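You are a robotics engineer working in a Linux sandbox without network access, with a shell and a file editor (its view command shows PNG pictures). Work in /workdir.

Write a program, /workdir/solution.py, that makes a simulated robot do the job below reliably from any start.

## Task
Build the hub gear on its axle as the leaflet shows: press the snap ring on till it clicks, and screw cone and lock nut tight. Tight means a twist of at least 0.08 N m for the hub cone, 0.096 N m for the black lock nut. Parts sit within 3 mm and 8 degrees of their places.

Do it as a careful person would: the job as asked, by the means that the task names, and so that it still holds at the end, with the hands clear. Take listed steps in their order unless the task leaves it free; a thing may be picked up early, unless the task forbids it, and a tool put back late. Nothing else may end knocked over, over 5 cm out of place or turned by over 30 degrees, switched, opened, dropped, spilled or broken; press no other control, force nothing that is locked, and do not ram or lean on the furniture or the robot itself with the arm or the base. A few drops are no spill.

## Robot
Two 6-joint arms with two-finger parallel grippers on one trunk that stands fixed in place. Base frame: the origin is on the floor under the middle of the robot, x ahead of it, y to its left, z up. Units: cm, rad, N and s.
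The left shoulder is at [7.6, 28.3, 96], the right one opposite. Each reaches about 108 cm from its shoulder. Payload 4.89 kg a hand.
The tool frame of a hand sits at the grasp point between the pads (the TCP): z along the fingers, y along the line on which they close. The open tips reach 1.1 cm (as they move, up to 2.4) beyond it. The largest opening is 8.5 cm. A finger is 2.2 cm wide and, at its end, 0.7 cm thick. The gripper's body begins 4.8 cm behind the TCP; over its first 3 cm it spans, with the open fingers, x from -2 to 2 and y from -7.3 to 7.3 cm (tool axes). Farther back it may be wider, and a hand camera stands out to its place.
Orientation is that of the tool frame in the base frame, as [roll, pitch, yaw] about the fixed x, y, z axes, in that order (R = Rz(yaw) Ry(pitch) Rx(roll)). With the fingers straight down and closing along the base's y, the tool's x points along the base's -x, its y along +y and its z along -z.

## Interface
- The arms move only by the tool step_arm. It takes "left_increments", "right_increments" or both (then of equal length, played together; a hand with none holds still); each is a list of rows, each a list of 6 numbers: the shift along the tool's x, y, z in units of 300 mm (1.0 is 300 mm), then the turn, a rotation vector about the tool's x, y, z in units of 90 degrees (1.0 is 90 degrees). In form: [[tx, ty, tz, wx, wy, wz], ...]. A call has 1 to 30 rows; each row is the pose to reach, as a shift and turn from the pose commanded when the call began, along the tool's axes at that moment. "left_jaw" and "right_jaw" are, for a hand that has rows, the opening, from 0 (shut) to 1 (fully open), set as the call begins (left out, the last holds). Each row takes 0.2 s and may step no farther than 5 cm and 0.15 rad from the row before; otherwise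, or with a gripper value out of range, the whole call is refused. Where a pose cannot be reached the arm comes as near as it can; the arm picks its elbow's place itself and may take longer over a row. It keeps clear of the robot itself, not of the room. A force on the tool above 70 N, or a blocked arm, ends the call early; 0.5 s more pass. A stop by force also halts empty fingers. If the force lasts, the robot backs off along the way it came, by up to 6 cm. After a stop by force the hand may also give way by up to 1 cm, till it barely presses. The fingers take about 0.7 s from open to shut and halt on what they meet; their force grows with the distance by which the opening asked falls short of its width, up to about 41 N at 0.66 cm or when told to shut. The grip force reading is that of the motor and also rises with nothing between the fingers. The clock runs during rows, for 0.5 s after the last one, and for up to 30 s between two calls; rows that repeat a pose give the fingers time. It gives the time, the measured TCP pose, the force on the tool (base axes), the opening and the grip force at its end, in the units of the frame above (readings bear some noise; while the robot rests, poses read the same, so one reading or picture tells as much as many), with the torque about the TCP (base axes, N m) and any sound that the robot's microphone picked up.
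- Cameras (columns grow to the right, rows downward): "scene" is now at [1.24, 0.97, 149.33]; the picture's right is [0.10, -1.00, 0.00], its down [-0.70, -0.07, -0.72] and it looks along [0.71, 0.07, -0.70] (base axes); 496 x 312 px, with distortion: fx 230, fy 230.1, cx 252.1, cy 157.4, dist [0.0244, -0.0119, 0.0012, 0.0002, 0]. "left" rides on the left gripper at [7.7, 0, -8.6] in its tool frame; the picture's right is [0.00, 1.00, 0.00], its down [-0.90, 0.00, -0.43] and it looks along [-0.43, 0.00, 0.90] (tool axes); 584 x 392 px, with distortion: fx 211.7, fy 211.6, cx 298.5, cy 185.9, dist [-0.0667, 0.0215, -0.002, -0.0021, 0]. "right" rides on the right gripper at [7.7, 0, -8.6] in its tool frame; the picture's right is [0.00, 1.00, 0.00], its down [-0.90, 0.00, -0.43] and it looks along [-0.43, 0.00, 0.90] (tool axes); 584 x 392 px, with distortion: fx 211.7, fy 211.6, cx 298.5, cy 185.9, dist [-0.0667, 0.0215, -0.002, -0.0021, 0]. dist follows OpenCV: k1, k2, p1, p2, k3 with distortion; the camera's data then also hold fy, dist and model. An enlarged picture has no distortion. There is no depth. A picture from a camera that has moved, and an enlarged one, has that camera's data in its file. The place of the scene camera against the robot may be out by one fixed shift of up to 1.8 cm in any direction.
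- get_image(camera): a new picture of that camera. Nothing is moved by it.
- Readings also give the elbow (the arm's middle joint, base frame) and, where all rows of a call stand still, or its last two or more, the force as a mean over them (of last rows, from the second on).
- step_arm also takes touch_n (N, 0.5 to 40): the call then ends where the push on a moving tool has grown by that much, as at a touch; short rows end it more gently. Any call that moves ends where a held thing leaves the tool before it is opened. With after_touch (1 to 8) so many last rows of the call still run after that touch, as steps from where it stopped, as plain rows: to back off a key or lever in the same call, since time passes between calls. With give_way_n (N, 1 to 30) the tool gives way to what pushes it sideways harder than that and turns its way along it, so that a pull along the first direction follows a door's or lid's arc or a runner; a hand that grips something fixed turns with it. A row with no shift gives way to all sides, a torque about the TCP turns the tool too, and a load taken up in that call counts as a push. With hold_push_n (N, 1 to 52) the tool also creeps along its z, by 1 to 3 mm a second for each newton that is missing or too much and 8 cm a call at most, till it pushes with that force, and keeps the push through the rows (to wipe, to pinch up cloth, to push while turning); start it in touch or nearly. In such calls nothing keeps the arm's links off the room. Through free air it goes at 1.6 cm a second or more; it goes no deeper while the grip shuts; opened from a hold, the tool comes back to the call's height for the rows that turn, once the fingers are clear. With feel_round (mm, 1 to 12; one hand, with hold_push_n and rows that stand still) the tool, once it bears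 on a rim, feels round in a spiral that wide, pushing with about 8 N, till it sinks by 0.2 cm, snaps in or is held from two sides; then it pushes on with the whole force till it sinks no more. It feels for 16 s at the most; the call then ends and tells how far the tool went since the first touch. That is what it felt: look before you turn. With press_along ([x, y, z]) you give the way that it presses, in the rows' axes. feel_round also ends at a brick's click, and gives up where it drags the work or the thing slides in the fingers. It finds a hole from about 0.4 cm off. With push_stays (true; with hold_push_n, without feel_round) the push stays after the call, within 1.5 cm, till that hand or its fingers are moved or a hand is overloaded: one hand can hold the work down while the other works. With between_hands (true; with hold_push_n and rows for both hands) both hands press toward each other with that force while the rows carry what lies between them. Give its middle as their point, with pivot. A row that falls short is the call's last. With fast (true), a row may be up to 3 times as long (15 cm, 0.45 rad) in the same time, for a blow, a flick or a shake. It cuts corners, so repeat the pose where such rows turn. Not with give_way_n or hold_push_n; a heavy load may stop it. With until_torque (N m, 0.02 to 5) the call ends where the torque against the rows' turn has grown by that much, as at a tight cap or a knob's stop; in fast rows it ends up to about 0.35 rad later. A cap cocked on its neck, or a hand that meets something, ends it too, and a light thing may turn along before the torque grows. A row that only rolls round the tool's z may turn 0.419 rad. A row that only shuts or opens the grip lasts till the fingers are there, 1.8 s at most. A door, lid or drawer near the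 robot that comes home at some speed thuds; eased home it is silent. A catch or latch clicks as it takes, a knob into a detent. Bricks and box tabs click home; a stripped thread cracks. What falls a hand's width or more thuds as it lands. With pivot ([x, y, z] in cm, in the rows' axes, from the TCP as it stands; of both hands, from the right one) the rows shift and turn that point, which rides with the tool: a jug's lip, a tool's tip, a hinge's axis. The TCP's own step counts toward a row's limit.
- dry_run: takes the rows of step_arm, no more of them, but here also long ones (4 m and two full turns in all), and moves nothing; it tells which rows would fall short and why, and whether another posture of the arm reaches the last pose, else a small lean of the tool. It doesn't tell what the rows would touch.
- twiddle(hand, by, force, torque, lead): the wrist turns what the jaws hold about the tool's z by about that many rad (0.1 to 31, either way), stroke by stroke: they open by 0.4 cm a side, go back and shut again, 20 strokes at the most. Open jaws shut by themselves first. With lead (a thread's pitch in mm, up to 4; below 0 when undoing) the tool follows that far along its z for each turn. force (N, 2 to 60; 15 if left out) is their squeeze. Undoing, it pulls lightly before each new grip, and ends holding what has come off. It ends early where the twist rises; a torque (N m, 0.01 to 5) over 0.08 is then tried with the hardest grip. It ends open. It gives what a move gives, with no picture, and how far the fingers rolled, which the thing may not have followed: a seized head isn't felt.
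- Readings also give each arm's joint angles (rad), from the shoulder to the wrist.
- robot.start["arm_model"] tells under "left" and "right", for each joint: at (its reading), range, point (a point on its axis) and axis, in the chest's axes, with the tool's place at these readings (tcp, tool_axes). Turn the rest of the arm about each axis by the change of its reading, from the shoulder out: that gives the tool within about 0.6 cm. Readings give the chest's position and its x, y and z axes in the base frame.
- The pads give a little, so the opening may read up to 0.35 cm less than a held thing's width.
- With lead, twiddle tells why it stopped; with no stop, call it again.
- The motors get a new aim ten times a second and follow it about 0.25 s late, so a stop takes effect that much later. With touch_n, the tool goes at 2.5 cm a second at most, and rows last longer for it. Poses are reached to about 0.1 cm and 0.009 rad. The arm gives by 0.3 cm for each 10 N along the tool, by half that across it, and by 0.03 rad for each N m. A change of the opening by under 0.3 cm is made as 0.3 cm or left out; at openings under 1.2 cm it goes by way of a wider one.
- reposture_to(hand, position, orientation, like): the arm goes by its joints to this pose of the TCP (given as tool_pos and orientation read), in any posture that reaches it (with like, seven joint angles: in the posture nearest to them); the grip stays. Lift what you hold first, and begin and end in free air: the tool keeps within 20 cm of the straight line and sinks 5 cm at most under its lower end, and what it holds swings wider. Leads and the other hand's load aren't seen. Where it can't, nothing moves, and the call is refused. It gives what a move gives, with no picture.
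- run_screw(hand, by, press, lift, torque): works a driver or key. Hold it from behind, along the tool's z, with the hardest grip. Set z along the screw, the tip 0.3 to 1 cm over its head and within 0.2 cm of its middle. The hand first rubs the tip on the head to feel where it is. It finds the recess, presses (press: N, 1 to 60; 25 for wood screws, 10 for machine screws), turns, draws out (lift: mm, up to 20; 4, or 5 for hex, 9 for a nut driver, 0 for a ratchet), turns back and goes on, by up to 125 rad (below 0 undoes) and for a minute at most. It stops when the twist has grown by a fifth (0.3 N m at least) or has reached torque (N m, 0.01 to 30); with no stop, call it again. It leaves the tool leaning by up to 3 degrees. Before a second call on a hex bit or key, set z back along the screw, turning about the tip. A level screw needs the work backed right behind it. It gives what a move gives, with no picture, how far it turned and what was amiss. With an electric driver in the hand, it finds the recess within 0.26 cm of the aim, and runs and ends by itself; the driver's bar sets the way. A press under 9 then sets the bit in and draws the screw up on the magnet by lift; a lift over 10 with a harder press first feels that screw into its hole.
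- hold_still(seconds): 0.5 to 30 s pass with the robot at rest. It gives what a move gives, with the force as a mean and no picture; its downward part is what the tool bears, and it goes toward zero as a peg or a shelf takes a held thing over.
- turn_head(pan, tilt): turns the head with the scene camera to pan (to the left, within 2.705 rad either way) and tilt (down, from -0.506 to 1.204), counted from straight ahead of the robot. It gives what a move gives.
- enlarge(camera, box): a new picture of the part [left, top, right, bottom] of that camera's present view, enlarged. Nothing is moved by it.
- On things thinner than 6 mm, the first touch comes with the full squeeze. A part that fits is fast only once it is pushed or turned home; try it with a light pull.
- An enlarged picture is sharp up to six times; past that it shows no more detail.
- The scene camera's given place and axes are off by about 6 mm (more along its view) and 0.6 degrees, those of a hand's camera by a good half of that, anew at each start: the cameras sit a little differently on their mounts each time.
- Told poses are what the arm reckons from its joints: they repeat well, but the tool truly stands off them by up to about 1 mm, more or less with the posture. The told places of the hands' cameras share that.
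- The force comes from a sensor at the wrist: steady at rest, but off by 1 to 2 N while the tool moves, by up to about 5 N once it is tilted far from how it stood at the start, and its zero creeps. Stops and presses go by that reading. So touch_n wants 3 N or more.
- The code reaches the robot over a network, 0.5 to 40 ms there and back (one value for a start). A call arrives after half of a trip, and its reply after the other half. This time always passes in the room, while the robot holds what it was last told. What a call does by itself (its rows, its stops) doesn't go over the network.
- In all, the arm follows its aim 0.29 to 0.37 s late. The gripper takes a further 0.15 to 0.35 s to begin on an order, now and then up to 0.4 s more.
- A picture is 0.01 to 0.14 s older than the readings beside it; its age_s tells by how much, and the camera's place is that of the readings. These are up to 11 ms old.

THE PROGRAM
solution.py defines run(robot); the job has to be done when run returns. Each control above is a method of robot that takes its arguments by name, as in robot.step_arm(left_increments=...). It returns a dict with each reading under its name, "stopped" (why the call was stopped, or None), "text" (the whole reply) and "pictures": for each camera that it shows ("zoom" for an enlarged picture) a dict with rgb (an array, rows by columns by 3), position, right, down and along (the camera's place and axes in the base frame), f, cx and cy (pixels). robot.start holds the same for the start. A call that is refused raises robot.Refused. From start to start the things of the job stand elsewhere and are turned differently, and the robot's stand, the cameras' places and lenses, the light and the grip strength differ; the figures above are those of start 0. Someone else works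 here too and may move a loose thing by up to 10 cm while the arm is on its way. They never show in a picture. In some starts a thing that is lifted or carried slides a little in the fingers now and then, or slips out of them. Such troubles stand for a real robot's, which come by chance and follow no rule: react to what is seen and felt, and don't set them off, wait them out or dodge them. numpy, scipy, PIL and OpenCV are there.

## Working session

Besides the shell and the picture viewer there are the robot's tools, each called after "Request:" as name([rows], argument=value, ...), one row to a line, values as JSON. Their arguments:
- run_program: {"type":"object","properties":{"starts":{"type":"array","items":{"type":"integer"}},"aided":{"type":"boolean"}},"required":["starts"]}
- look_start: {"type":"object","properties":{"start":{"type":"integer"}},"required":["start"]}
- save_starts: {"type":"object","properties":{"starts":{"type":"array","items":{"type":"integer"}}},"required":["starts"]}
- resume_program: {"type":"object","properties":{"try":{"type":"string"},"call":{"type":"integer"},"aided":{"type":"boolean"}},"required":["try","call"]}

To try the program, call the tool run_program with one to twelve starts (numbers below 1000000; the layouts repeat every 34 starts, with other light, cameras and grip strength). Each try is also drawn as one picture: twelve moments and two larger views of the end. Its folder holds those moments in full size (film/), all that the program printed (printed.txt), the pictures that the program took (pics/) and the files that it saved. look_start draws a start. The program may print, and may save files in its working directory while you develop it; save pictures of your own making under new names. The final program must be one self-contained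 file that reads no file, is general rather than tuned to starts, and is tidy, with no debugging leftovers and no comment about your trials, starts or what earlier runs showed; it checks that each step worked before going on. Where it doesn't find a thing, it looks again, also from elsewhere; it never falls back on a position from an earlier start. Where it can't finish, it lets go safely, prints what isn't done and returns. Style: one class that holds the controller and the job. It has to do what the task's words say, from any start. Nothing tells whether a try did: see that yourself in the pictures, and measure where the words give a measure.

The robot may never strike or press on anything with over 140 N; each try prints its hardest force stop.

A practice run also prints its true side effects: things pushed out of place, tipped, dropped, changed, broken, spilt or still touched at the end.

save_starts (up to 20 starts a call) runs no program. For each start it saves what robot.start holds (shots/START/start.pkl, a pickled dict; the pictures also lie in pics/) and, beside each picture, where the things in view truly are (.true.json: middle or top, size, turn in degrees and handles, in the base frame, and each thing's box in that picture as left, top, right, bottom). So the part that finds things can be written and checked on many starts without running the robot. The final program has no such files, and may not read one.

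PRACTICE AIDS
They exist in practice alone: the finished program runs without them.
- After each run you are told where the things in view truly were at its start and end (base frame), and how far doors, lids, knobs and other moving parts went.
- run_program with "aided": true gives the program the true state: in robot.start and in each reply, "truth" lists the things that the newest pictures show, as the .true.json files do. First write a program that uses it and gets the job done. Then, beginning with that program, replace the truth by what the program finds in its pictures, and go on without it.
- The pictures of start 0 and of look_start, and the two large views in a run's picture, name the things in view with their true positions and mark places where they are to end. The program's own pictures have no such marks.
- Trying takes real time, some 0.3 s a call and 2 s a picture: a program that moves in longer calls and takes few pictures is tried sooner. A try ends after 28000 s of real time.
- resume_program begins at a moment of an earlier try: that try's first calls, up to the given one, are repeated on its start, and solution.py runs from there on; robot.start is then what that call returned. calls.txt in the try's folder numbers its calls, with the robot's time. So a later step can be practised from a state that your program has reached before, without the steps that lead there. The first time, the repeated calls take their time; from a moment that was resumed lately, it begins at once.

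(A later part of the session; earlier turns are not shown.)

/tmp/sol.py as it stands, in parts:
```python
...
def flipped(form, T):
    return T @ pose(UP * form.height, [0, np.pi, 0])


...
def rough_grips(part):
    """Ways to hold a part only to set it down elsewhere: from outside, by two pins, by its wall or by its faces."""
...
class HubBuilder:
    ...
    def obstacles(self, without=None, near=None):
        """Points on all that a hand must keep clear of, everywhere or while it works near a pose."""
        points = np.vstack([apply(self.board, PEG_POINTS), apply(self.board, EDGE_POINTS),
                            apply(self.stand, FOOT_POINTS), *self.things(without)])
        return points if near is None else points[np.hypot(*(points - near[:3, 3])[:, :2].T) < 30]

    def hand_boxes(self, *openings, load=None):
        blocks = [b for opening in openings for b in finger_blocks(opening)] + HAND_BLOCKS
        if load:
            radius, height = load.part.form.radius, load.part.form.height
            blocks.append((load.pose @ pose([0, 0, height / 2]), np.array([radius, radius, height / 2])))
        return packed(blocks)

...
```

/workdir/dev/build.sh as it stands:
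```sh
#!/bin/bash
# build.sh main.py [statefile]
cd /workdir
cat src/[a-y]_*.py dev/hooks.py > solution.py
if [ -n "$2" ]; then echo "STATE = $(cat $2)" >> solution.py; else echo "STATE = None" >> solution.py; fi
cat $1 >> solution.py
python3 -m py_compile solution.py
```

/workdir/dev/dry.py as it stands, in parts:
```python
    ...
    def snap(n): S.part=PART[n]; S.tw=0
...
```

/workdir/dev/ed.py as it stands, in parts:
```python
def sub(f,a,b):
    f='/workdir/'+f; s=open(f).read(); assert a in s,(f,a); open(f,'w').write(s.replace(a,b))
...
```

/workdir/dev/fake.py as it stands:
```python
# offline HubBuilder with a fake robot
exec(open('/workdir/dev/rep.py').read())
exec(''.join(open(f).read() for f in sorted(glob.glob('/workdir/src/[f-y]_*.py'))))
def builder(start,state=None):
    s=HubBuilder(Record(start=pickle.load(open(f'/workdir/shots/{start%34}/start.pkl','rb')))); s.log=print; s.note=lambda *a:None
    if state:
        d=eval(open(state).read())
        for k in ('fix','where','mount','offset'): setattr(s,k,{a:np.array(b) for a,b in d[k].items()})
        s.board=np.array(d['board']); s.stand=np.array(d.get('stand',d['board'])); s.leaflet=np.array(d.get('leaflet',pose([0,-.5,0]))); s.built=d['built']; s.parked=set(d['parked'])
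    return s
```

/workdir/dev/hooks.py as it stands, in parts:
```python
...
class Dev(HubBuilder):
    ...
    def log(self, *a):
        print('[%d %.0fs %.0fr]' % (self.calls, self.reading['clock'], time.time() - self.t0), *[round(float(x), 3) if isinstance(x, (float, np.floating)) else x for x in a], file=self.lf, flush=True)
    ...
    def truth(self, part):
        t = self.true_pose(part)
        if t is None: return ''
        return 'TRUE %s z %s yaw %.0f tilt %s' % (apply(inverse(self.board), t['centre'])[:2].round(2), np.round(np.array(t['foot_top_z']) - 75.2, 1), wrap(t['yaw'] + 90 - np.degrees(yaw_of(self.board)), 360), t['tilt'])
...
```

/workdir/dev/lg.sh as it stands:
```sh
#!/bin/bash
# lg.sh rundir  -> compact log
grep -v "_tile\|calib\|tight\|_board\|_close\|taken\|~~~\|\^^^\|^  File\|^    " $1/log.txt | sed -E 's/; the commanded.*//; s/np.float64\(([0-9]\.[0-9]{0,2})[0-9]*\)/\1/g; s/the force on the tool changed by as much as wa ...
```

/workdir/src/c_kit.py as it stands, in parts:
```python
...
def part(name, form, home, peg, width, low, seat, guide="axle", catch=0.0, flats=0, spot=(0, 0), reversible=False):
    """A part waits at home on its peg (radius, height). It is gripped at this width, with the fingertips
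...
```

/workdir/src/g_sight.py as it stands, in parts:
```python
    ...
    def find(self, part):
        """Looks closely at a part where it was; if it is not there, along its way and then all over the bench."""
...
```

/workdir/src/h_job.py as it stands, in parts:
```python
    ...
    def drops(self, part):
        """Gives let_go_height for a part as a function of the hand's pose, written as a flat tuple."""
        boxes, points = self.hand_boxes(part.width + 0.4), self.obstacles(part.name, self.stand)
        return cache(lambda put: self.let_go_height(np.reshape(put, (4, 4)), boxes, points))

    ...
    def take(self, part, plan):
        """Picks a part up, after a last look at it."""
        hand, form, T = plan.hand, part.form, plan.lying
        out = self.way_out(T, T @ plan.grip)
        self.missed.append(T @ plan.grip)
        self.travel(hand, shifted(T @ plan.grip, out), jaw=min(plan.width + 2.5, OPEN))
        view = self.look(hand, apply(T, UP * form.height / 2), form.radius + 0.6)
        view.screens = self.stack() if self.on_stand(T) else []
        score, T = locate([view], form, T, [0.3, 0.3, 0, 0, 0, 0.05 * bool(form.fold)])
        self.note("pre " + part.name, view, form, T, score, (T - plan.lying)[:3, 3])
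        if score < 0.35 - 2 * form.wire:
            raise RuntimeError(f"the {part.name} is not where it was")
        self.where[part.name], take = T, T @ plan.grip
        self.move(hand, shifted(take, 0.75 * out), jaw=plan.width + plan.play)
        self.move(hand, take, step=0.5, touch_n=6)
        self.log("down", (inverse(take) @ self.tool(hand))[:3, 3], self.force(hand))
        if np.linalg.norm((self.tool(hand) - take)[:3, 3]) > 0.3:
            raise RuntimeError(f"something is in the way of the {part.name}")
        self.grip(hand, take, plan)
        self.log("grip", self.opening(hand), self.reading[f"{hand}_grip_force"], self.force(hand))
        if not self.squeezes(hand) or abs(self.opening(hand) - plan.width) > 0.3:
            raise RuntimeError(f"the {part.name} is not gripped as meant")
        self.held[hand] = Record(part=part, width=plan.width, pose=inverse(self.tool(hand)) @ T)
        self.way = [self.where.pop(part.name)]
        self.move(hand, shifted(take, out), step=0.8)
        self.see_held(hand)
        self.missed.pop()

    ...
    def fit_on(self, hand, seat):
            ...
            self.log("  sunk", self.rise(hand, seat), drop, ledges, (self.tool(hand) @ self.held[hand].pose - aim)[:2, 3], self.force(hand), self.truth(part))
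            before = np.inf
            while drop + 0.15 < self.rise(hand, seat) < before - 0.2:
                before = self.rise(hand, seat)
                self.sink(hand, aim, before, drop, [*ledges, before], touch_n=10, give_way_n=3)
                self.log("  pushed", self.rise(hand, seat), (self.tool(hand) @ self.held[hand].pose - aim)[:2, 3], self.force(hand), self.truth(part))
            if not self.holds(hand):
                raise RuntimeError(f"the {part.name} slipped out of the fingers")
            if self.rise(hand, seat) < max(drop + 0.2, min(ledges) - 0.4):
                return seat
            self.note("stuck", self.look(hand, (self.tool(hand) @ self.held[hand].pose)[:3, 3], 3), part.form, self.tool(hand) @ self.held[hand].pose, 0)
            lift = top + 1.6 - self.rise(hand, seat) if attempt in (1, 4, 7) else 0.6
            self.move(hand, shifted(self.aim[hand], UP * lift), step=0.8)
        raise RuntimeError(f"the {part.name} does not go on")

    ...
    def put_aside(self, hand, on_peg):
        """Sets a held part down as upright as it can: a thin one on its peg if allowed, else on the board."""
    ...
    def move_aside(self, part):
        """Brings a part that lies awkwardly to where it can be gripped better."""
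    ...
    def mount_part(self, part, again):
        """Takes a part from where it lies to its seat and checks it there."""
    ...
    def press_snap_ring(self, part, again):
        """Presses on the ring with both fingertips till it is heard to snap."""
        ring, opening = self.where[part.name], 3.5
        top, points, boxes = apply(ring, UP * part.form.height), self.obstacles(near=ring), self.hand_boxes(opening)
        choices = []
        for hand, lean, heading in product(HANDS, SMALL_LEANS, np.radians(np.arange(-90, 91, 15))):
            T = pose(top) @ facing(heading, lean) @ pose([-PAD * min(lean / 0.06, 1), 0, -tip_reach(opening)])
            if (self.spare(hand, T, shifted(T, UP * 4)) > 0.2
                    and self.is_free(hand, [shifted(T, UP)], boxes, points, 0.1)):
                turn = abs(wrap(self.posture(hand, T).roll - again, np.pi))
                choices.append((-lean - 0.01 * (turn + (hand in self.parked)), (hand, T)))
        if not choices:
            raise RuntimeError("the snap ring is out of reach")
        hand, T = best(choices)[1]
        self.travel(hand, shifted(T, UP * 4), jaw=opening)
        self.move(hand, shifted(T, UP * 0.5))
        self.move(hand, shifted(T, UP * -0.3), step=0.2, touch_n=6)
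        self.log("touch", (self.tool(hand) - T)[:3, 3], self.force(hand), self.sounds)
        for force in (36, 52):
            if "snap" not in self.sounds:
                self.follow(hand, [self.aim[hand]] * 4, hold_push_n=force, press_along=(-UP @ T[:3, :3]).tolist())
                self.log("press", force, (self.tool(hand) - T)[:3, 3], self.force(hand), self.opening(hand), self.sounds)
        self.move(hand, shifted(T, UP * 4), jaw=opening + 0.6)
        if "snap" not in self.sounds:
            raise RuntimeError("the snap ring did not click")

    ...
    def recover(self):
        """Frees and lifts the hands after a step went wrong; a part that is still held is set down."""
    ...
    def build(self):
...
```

View /workdir/pics/m.png

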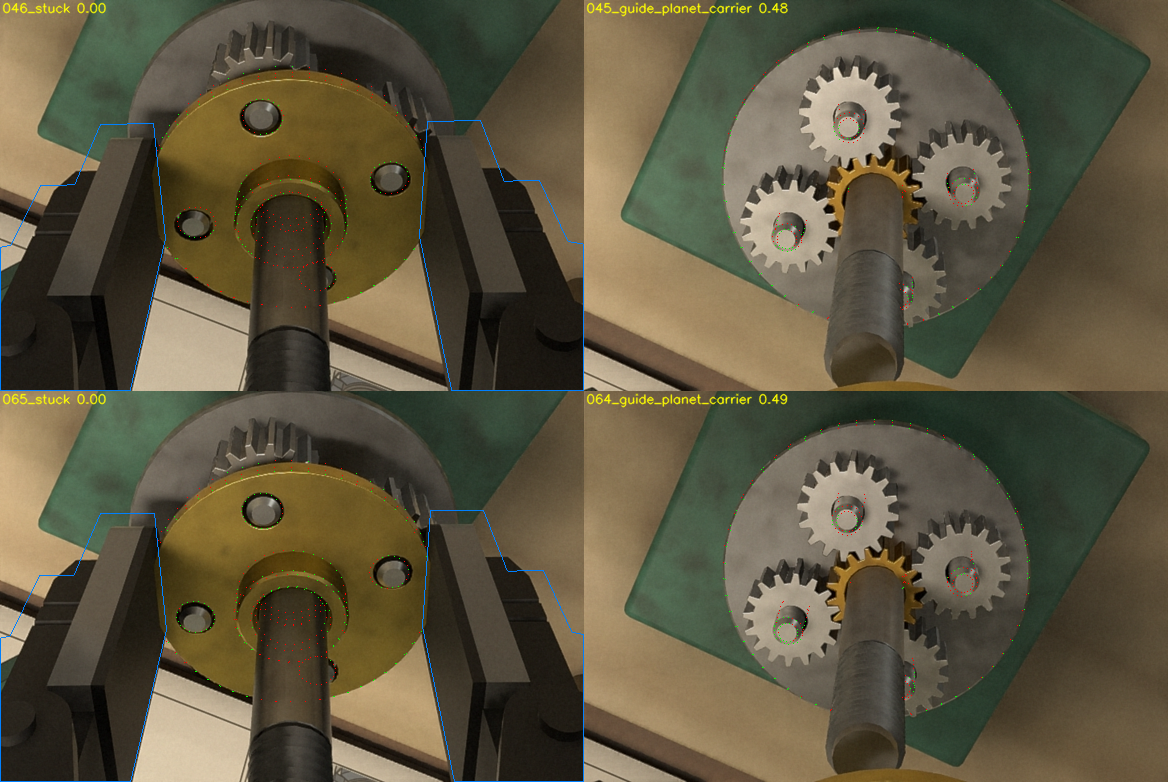

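```bash
cd /workdir && dev/lg.sh runs/024_start14 | uniq -f2 | awk '/STATE clutch$/{f=1} /STATE clutch spring/{f=0} f' | cut -c1-210 | head -70; cat dev/hooks.py; cat dev/ed.py
```

```text
236 STATE clutch
236 PLAN clutch left lean 10 cost 1.0 gap 0.43 drop 0.2 spare 3.2
238 057_pre_clutch 0.75 [-0.00 0.00 0. ]
240 down [-0.06 -0.03 -0.04] [-0.3 0.1 0.4]
242 grip 2.99 43.3 [-0.5 0. 0.5]
244 058_held_clutch 0.76 [0.01 -0.06 -0.00] [-0.21 -0.41 -0.04] TRUE [-3.14 17.44] z [4.1 5. ] yaw 0 tilt 0
246 059_held_clutch 0.77 [0.05 0.02 0.00] [0.04 -0.33 0.00] TRUE [2.68 1.28] z [14.5 15.4] yaw -2 tilt 0
247 060_guide_axle 0.82 [0.01 -0.00 0.01] 0.0
249 sunk 0.07 0.04 [5.71] [0.05 0.04] [3.6 0.1 1.2] TRUE [-0.06 0.05] z [7.3 8.2] yaw -2 tilt 0
255 061_after_clutch 0.51 [0.00 0.00 0.01] [0. 0. 33.84] TRUE [0.04 0.04] z [7.2 8.1] yaw 31 tilt 0
255 TROUBLE the clutch does not sit right 
261 063_after_clutch 0.60 [0.03 -0.00 -0.05] [0. 0. 31.00] TRUE [0.04 0.04] z [7.2 8.1] yaw 31 tilt 0
261 PLAN clutch left lean 10 cost 2.6 gap 0.02 drop 0.1 spare 3.2
263 065_pre_clutch 0.63 [-0.02 0.02 0. ]
265 down [-0.08 0.00 -0.29] [-1.4 0.8 4.4]
265 TROUBLE something is in the way of the clutch 
271 066_stand 0.64 [0.00 0.01 0. ] -0.42
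275 068_after_clutch 0.61 [-0.00 -0.02 -0.04] [0. 0. 31.91] TRUE [0.04 0.04] z [7.2 8.1] yaw 31 tilt 0
275 PLAN clutch left lean 10 cost 2.9 gap -0.00 drop 0.1 spare 3.2
278 070_pre_clutch 0.61 [-0.04 -0.01 0. ]
280 down [0.06 0.03 -0.34] [-1.8 0.2 5.3]
280 TROUBLE something is in the way of the clutch 
286 071_stand 0.61 [0.01 0.01 0. ] 1.05
290 073_after_clutch 0.54 [-0.01 -0.00 0.00] [0. 0. 31.75] TRUE [0.04 0.04] z [7.2 8.1] yaw 31 tilt 0
296 075_find_ball_ring 0.64 [-11.83 -0.08 0.00] 0.0
296 PLAN clutch left lean 10 cost 2.5 gap -0.03 drop 0.2 spare 3.2
298 078_pre_clutch 0.66 [-0.00 -0. 0. ]
300 >> step_arm ["stopped in row 15 (left hand): touch
300 down [-0.07 -0.01 -0.37] [-0.2 0.3 2.3]
300 TROUBLE something is in the way of the clutch 
306 079_stand 0.60 [0.01 -0.00 0. ] 3.84
310 081_after_clutch 0.58 [-0.02 -0.01 0.00] [0. 0. 28.24] TRUE [0.04 0.04] z [7.2 8.1] yaw 31 tilt 0
316 083_find_ball_ring 0.64 [-11.82 -0.08 -0.01] 0.0
316 PLAN clutch left lean 10 cost 2.8 gap 0.00 drop 0.1 spare 3.1
319 086_pre_clutch 0.54 [-0.00 0.00 0. ]
321 down [0.05 0.00 -0.25] [-1.3 0.7 5.1]
323 grip 2.99 43.2 [-1.5 0.3 0.7]
325 087_held_clutch 0.78 [-0.02 -0.02 -0.01] [-0.10 -0.00 0.89] TRUE [0.04 0.04] z [14.4 15.3] yaw 31 tilt 0
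328 088_held_clutch 0.74 [0.02 -0.00 0.01] [0.12 -0.14 -0.05] TRUE [-1.42 -0.52] z [14.5 15.4] yaw 92 tilt 0
329 089_guide_axle 0.64 [0.00 0.02 0.00] 0.0
331 sunk 0.13 0.14 [5.71] [0.02 -0.00] [0.1 0.6 0.7] TRUE [0.04 0.04] z [7.3 8.2] yaw 92 tilt 0
337 090_after_clutch 0.56 [-0.01 -0.04 -0.02] [0. 0. 0.29] TRUE [0.04 0.04] z [7.2 8.1] yaw 92 tilt 0

import pickle, time, traceback, json
np.set_printoptions(suppress=True, linewidth=200, precision=3)
class Dev(HubBuilder):
    n = 0
    def __init__(self, robot):
        self.lf = open('log.txt', 'w'); self.cf = open('replies.txt', 'w'); self.calls = 0; self.t0 = time.time(); self.true = {}
        for c in ('left', 'right', 'scene'):
            if c not in robot.start.setdefault('pictures', {}):
                r = robot.get_image(camera=c); robot.start['pictures'][c] = r['pictures'][c]
        if 'left_tool_pos' not in robot.start:
            robot.start.update({k: v for k, v in robot.hold_still(seconds=0.5).items() if k != 'pictures'})
        super().__init__(robot)
    def log(self, *a):
        print('[%d %.0fs %.0fr]' % (self.calls, self.reading['clock'], time.time() - self.t0), *[round(float(x), 3) if isinstance(x, (float, np.floating)) else x for x in a], file=self.lf, flush=True)
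    def order(self, control, **a):
        r = super().order(control, **a); self.calls += 1
        print('##', self.calls, control, {k: (v if 'incr' not in k else (len(v), np.round(v[-1], 4).tolist())) for k, v in a.items()}, '\n' + r['text'], file=self.cf, flush=True)
        odd = [l for l in r['text'].split('\n') if not l.startswith(('clock', 'left_', 'right_', 'chest', 'head', 'left joints', 'right joints')) and 'times; it has' not in l]
        if odd: self.log('   >>', control, odd)
        return r
    def note(self, name, view, form, T, score, *more):
        self.n += 1; fn = '%03d_%s' % (self.n, name.replace(' ', '_'))
        self.log(fn, score, *more)
        ok, png = cv2.imencode('.png', view.rgb)
        pickle.dump(dict(png=png, f=view.f, centre=view.centre, told=view.told, camera=view.camera, blind=cv2.imencode('.png', view.blind)[1], screens=[(vars(f), t) for f, t in view.screens], form=vars(form) if form else None, T=T, board=self.board, score=score, truth=self.reading.get('truth'), reading={k: v for k, v in self.reading.items() if k.startswith(('left_', 'right_'))}), open(fn + '.pkl', 'wb'))
    def true_pose(self, part):
        c = [t for t in self.reading.get('truth', []) if t['name'] == 'black ' + part.name or part.name.startswith(t['name']) and (t['name'] == 'planet gear' or t['name'] == part.name)]
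        if not c: return None
        return c[min(int(part.name[-1]) - 1, len(c) - 1)] if part.name[-1].isdigit() else c[0]
    def truth(self, part):
        t = self.true_pose(part)
        if t is None: return ''
        return 'TRUE %s z %s yaw %.0f tilt %s' % (apply(inverse(self.board), t['centre'])[:2].round(2), np.round(np.array(t['foot_top_z']) - 75.2, 1), wrap(t['yaw'] + 90 - np.degrees(yaw_of(self.board)), 360), t['tilt'])
    def snapshot(self, tag):
        self.log('STATE', tag)
        d = dict(offset={k: v.tolist() for k, v in self.offset.items()}, mount={k: v.tolist() for k, v in self.mount.items()}, fix={k: v.tolist() for k, v in self.fix.items()}, board=self.board.tolist(), stand=self.stand.tolist(), leaflet=self.leaflet.tolist(), where={k: v.tolist() for k, v in self.where.items()}, built=self.built, parked=list(self.parked), calls=self.calls,
                 held={h: l and (l.part.name, l.pose.tolist()) for h, l in self.held.items()})
        open('state_%d.txt' % self.calls, 'w').write(repr(d))
    def restore(self, d):
        self.fix = {k: np.array(v) for k, v in d['fix'].items()}; self.board = np.array(d['board']); self.where = {k: np.array(v) for k, v in d['where'].items()}
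        self.stand = np.array(d.get('stand', d['board'])); self.leaflet = np.array(d.get('leaflet', pose([0, -.5, 0])))
        self.mount = {k: np.array(v) for k, v in d['mount'].items()}
        self.offset = {k: np.array(v) for k, v in d['offset'].items()}
        self.aim = {h: self.tool(h) for h in HANDS}
        self.built = d['built']; self.parked = set(d['parked']); self.calls = d['calls']
        self.held = {h: l and Record(part=PART[l[0]], width=PART[l[0]].width, pose=np.array(l[1])) for h, l in d['held'].items()}
    def true_board(self):
        s = self
        A = np.array([p.home[:2, 3] for p in LANDMARKS if s.true_pose(p)]); Q = np.array([s.true_pose(p)['centre'][:2] for p in LANDMARKS if s.true_pose(p)])
        a = A - A.mean(0); b = Q - Q.mean(0); th = np.arctan2((a[:, 0] * b[:, 1] - a[:, 1] * b[:, 0]).sum(), (a * b).sum())
        return pose([*Q.mean(0), 75.2], UP * th) @ pose([*-A.mean(0), 0])
def sub(f,a,b):
    f='/workdir/'+f; s=open(f).read(); assert a in s,(f,a); open(f,'w').write(s.replace(a,b))
def cut(f,a,b,new):
    f='/workdir/'+f; s=open(f).read(); i=s.index(a); j=s.index(b,i+1) if b else len(s); open(f,'w').write(s[:i]+new+s[j:])
```

```bash
cd /workdir && for d in runs/018* runs/02[34]*; do echo -n "$d: "; dev/lg.sh $d | uniq -f2 | awk '/STATE clutch$/{f=1} /STATE clutch spring/{f=0} f' | grep -E "PLAN clutch .* drop|sunk|after_clutch" | tail -3 | sed -E 's/TRUE.*//; s/cost.*drop/drop/; s/spare.*//; s/^[0-9]+ //; s/PLAN clutch//; s/[0-9]+_after_clutch//; s/\[5.71\]//' | tr '\n' ' '; echo; done
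```

```text
runs/018_start0:  left lean 5 drop 0.0 gap 0.59  sunk 0.05 0.04  [0.00 0.01] [-0.5 0.6 0. ]   0.56 [-0.05 0.03 0.05] [0. 0. 0.76]  
runs/018_start10:  left lean 0 drop 0.0 gap 0.68  sunk 0.04 0.04  [0.00 -0.02] [1.3 -0.9 0.2]   0.64 [-0.01 -0.01 0.02] [0. 0. 0.09]  
runs/018_start12:  left lean 5 drop 0.0 gap 0.59  sunk -0.01 0.04  [0.03 -0.00] [-1. 0.9 0.5]   0.60 [-0.03 -0.00 0.00] [0. 0. 0.20]  
runs/018_start14: 
runs/018_start16:  left lean 0 drop 0.0 gap 0.68  sunk 0.04 0.04  [0.06 0.00] [0.3 0.9 0.9]   0.58 [0.04 0.01 0.02] [0. 0. -0.01]  
runs/018_start17:  left lean 0 drop 0.0 gap 0.68  sunk 0.06 0.04  [0.01 -0.01] [0.3 -1.1 0. ]   0.58 [-0.05 -0.02 0.05] [0. 0. 0.48]  
runs/018_start19:  left lean 0 drop 0.0 gap 0.68  sunk 0.04 0.04  [0.03 -0.01] [0.1 0.6 0.2]   0.56 [-0.00 -0.00 0.00] [0. 0. -0.19]  
runs/018_start2:  left lean 0 drop 0.0 gap 0.68  sunk 0.00 0.04  [0.06 0.00] [-0.4 0.4 0.4]   0.58 [-0.00 0.00 0.05] [0. 0. -0.00]  
runs/018_start6:  left lean 5 drop 0.0 gap 0.59  sunk 0.00 0.04  [0.01 0.01] [0.7 -0.2 0. ]   0.65 [-0.01 -0.02 0.04] [0. 0. 0.04]  
runs/018_start8:  right lean 0 drop 0.0 gap 0.68  sunk 0.09 0.04  [0.00 0.03] [-0.2 0.7 1.3]   0.54 [-0.04 0.05 0.02] [0. 0. 0.44]  
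runs/023_start34:  left lean 5 drop 0.2  sunk 0.31 0.34  [-0.01 0.00] [1. 0. 0.4]   0.49 [0.04 -0.01 -0.05] [0. 0. -0.14]  
runs/023_start36:  left lean 0 drop 0.0  sunk -0.00 0.04  [0. 0.01] [-0.2 0.6 -0.3]   0.65 [0.01 -0.00 -0.05] [0. 0. -0.86]  
runs/023_start40:  left lean 5 drop 0.0  sunk 0.04 0.04  [0.03 0.03] [-0.6 -1.2 -0.2]   0.57 [0.01 0.07 -0.02] [0. 0. 0.50]  
runs/023_start42:  right lean 0 drop 0.0  sunk 0.58 0.59  [0.00 0.02] [0.2 -0.6 0.6]   0.54 [-0.03 0.02 -0.02] [0. 0. -0.18]  
runs/023_start44:  left lean 0 drop 0.0  sunk 0.04 0.04  [0.05 -0.01 ] [0.1 -1.3 -0.2]   0.67 [0.01 0.02 0.03] [0. 0. 0.28]  
runs/023_start45:  left lean 0 drop 0.0  sunk -0.01 0.04  [0.02 0.01] [1. -0.7 0.3]   0.65 [0.01 -0.00 -0.04] [0. 0. 0.55]  
runs/023_start46:  left lean 5 drop 0.0  sunk 0.04 0.04  [0.02 -0.01] [-0.3 0. 0.6]   0.63 [-0.01 0.00 -0. ] [0. 0. 0.41]  
runs/023_start48:  left lean 10 drop 0.0  sunk 0.05 0.04  [0.05 0.03] [3. -1.2 1.3]   0.65 [0.03 0.02 -0.04] [0. 0. -0.13]  
runs/023_start50:  left lean 0 drop 0.0  sunk 0.02 0.04  [0.01 0.00] [0.7 0.6 -0.2]   0.52 [0.00 -0.02 -0.00] [0. 0. 0.01]  
runs/023_start51:  left lean 0 drop 0.0  sunk 0.06 0.04  [0.02 -0.02] [-0.9 -0.2 0.1]   0.61 [-0.01 -0.04 0.01] [0. 0. 0.10]  
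runs/023_start52:  left lean 0 drop 0.0  sunk 0.04 0.04  [0.02 0.02] [0.4 0.3 -0.1]   0.62 [0.01 -0.04 0.00] [0. 0. 0.60]  
runs/023_start53:  left lean 0 drop 0.0  sunk 0.02 0.04  [0.02 -0.01] [-0.4 -0.9 -0.8]   0.64 [-0.01 -0.01 0.01] [0. 0. 0.33]  
runs/024_start1:  left lean 10 drop 0.0  sunk 0.04 0.04  [-0.02 -0.02] [1.2 -0.1 -0.1]   0.61 [-0.00 -0.05 -0.01] [0. 0. -0.26]  
runs/024_start11:  left lean 0 drop 0.0  sunk 0.04 0.04  [0.03 -0.03 ] [0.4 -0.1 0. ]   0.63 [-0.00 0.00 0.03] [0. 0. 0.24]  
runs/024_start13:  left lean 0 drop 0.0  sunk 0.03 0.04  [0.01 -0.01] [0.1 -0.2 0.1]   0.60 [-0.00 -0.04 0.01] [0. 0. -0.12]  
runs/024_start14:  left lean 10 drop 0.1  sunk 0.13 0.14  [0.02 -0.00] [0.1 0.6 0.7]   0.56 [-0.01 -0.04 -0.02] [0. 0. 0.29]  
runs/024_start15:  left lean 0 drop 0.0  sunk 2.71 0.04  [0.06 -0.03] [0.1 -0.2 -1.3]   0.64 [0.06 0.01 -0.04] [0. 0. 0.59]  
runs/024_start17:  left lean 0 drop 0.0  sunk 0.10 0.04  [0.02 -0.01] [0.4 -1.7 -0.3]   0.59 [0.04 -0.01 -0.02] [0. 0. -0.10]  
runs/024_start3:  left lean 0 drop 0.0  sunk 0.03 0.04  [0.02 -0.02] [0.2 0.3 -1. ]   0.63 [0.02 -0.02 -0.00] [0. 0. -0.16]  
runs/024_start4:  left lean 0 drop 0.0  sunk 0.03 0.04  [0.01 0.01] [0.3 0.1 0.6]   0.6 [0.00 0.02 -0.04] [0. 0. 0.12]  
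runs/024_start5:  left lean 0 drop 0.0  sunk 0.01 0.04  [0.02 -0.01 ] [0.3 1.1 0.7]   0.59 [0.04 -0.02 -0.03] [0. 0. -0.04]  
runs/024_start6:  left lean 5 drop 0.0  sunk 0.00 0.04  [0.04 0.02] [0.5 -0.3 0.3]   0.68 [0.02 0.00 -0.00] [0. 0. 0.13]  
runs/024_start7:  right lean 0 drop 0.0  sunk 0.07 0.04  [-0.01 0.00] [0.4 0. 2. ]   0.63 [-0.01 0.01 0.07] [0. 0. -0.40]  
runs/024_start9:  left lean 5 drop 0.0  sunk 0.25 0.04  [0.01 0.01] [-0.2 0. 3.4]   0.62 [0.00 0.00 -0.00] [0. 0. -0.29]  
```

```bash
cd /workdir && cat dev/exp11.py; cat dev/main.py; ls runs/024_start3/state_* | tr '\n' ' '; dev/lg.sh runs/024_start3 | grep STATE | tr '\n' ';'
```

```text
class X(Dev):
    def turn_over(self, part):
        one_way = Record(**{**vars(part), "reversible": False})
        for n in range(5):
            try:
                self.missed, self.way = self.missed[-2:], []
                self.find(part); t = self.true_pose(part); self.log('TURN', n, self.truth(part))
                if t is None or t['tilt'] > 150: break
                T = self.where[part.name]
                if (T[2, 2] > 0) == (t['tilt'] < 90): self.where[part.name] = flipped(part.form, T)
                plan = self.plan(one_way, rough_grips(one_way), [])
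                if not plan: self.log('NOPLAN'); break
                lying = plan.lying
                if not part.reversible:
                    F = flipped(part.form, np.eye(4)); plan.lying, plan.grip = plan.lying @ F, F @ plan.grip
                    self.take(part, plan); self.held[plan.hand].pose = self.held[plan.hand].pose @ F
                else: self.take(one_way, plan)
                self.put_aside(plan.hand, False)
            except RuntimeError as e:
                self.log('XTROUBLE', e)
                with suppress(RuntimeError): self.recover()
        with suppress(RuntimeError): self.find(part)
    def shove(self, part):
        plan = self.plan(part, all_turns(fitting_grips(part), 0), []); h = plan.hand; T = plan.lying @ plan.grip
        self.travel(h, shifted(T, UP * 5), jaw=part.width + 0.9); self.move(h, shifted(T, UP * 0.05), step=0.5, touch_n=6)
        self.move(h, shifted(T, UP * 0.05) @ pose([0, 0.75, 0]), step=0.1); self.log('SHOVE', self.force(h))
        self.move(h, shifted(T, UP * 0.05) @ pose([0, 0.2, 0]), step=0.2); self.move(h, shifted(T, UP * 6))
        self.is_seated(h, part, self.seat_poses(part)[0], 0.3)
    def persist(self, step, part):
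        k, n = self.k, part.name
        if step == self.mount_part:
            self.missed, self.way = [], []
            if k in {'snap ring': (1, 3, 4, 5, 7, 9), 'lock nut': (1, 3, 11, 13, 15, 17), 'clutch': (4, 13), 'gear ring': (5, 15)}.get(n, ()):
                self.turn_over(part)
            if n == 'lock washer' and k not in (1, 17):
                with suppress(RuntimeError):
                    plan = self.plan(part, all_turns(fitting_grips(part), 0), []); self.take(part, plan); self.put_aside(plan.hand, False); self.find(part)
        if step == self.press_snap_ring:
            if k in (11, 13, 15, 17, 6, 14):
                try: self.shove(part)
                except Exception: self.log(traceback.format_exc()); self.recover()
            for again in range(2):
                try: return step(part, again)
                except RuntimeError as e: self.log('TROUBLE', e)
            return
        super().persist(step, part)

def run(robot):
    s = X(robot)
    s.k = {64.39: 1, 58.69: 3, 55.15: 4, 64.75: 5, 70.15: 6, 54.23: 7, 61.32: 9, 53.1: 11, 56.35: 13, 55.9: 14, 56.18: 15, 63.06: 17}.get(round(robot.start['left_tool_pos'][0], 2)); s.log('K', s.k)
    try:
        s.build(); s.log('END', len(s.built))
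    except Exception:
        s.log(traceback.format_exc()); print("CRASH")
_print = print
def print(*a, **k):
    if k or str(a[0]).startswith(('The hub', 'CRASH')): _print(*a, **k)
    elif str(a[0]).startswith('Stopped'): _print(a[0].split('. Not')[0])

def run(robot):
    s = Dev(robot)
    try:
        if STATE:
            s.restore(STATE); s.take_stock = lambda v: None; s.map_bench = lambda: None
            PARTS[:] = [p for p in PARTS if p.name not in s.built]
        else:
            stock = s.take_stock
            def ts(views):
                for v in views: s.note('tile', v, None, None, 0)
                stock(views)
            s.take_stock = ts
        s.build(); s.log('END', len(s.built))
    except Exception:
        s.log(traceback.format_exc()); print("CRASH")
runs/024_start3/state_116.txt runs/024_start3/state_136.txt runs/024_start3/state_155.txt runs/024_start3/state_174.txt runs/024_start3/state_194.txt runs/024_start3/state_213.txt runs/024_start3/state_238.txt runs/024_start3/state_257.txt runs/024_start3/state_282.txt runs/024_start3/state_301.txt runs/024_start3/state_327.txt runs/024_start3/state_347.txt runs/024_start3/state_378.txt runs/024_start3/state_399.txt runs/024_start3/state_438.txt runs/024_start3/state_537.txt runs/024_start3/state_603.txt runs/024_start3/state_69.txt runs/024_start3/state_97.txt 69 STATE planet carrier;97 STATE sun gear;116 STATE planet gear 1;136 STATE planet gear 2;155 STATE planet gear 3;174 STATE planet gear 4;194 STATE carrier plate;213 STATE gear ring;238 STATE clutch;257 STATE clutch spring;282 STATE spring collar;301 STATE ball ring;327 STATE ball cage;347 STATE driver;378 STATE hub sprocket;399 STATE snap ring;438 STATE hub cone;537 STATE lock washer;603 STATE lock nut;
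```

```bash
cd /workdir && cat > dev/t.py <<'E'
from ed import *
sub('src/h_job.py','''        boxes, points = self.hand_boxes(part.width + 0.4), self.obstacles(part.name, self.stand)''','''        boxes, points = self.hand_boxes(part.width + 0.2, part.width + 0.4), self.obstacles(part.name, self.stand)''')
sub('src/h_job.py','min(ledges) - 0.4)','min(ledges) - 0.3)')
sub('src/h_job.py','''take)[:3, 3]) > 0.3:''','''take)[:3, 3]) > 0.4:''')
sub('src/h_job.py','''        """Presses on the ring with both fingertips till it is heard to snap."""
''','''        """Presses on the ring with both fingertips till it is heard to snap; one that will not is turned over."""
        if again % 4 == 3 and part.name in self.where:
            self.where[part.name] = flipped(part.form, self.where[part.name])
            self.move_aside(Record(**{**vars(part), "reversible": False}))
        if again:
            self.mount_part(part, again)
''')
E
cd dev && python3 t.py && cd .. && cat > dev/exp12.py <<'E'

class X(Dev):
    def turn_over(self, part):
        one_way = Record(**{**vars(part), "reversible": False})
        try:
            self.missed, self.way = [], []
            self.where[part.name] = flipped(part.form, self.where[part.name])
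            plan = self.plan(one_way, rough_grips(one_way), [])
            self.take(one_way, plan); self.put_aside(plan.hand, False)
        except Exception as e:
            self.log('XTROUBLE', e)
            with suppress(RuntimeError): self.recover()
        with suppress(RuntimeError): self.find(part)
        self.log('TURNED', self.truth(part))
    def persist(self, step, part):
        k, n = self.k, part.name
        if step == self.mount_part and k in {'snap ring': (1, 3, 4, 5, 7, 9, 11), 'lock nut': (1, 3, 13, 15, 17, 6, 14)}.get(n, ()):
            self.turn_over(part)
        super().persist(step, part)

def run(robot):
    s = X(robot)
    s.k = KEYS.get(round(robot.start['left_tool_pos'][0], 2)); s.log('K', s.k)
    try:
        s.build(); s.log('END', len(s.built))
    except Exception:
        s.log(traceback.format_exc()); print("CRASH")
_print = print
def print(*a, **k):
    if k or str(a[0]).startswith(('The hub', 'CRASH')): _print(*a, **k)
    elif str(a[0]).startswith('Stopped'): _print(a[0].split('. Not')[0])
KEYS = {64.39: 1, 58.69: 3, 55.15: 4, 64.75: 5, 70.15: 6, 54.23: 7, 61.32: 9, 53.1: 11, 56.35: 13, 55.9: 14, 56.18: 15, 63.06: 17}
E
(time python3 dev/dry.py 4 14) 2>&1 | tail -50 | cut -c1-160
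```

```text
The hub is built.
4 341 3019 42s
REACH hub cone -0.14807106710127016 ['screw', 'run_down', 'move', 'follow']
REACH hub cone -0.14807106710125595 ['persist', 'screw', 'move', 'follow']
The hub is built.
14 353 3612 61s

real	1m43.248s
user	1m42.134s
sys	0m0.210s
```

```bash
cd /workdir && for d in 023_start48 024_start14 023_start40 024_start6; do grep -m1 right_tool_pos runs/$d/replies.txt; done; dev/build.sh dev/exp12.py
```

```text
right_tool_pos: [55.37, -8.77, 106.57]
right_tool_pos: [54.15, -14.35, 107.73]
right_tool_pos: [55.33, -8.82, 110.31]
right_tool_pos: [55.35, -8.7, 101.14]
```

```bash
cd /workdir && python3 - <<'E'
s=open('dev/exp12.py').read()
s=s.replace("{'snap ring': (1, 3, 4, 5, 7, 9, 11), 'lock nut': (1, 3, 13, 15, 17, 6, 14)}","{'snap ring': (0,), 'lock nut': (1,)}").replace("KEYS.get(round(robot.start['left_tool_pos'][0], 2))","int(round(robot.start['left_tool_pos'][0] * 100)) % 2")
open('dev/exp12.py','w').write(s)
E
dev/build.sh dev/exp12.py
```

```text
(no output)
```

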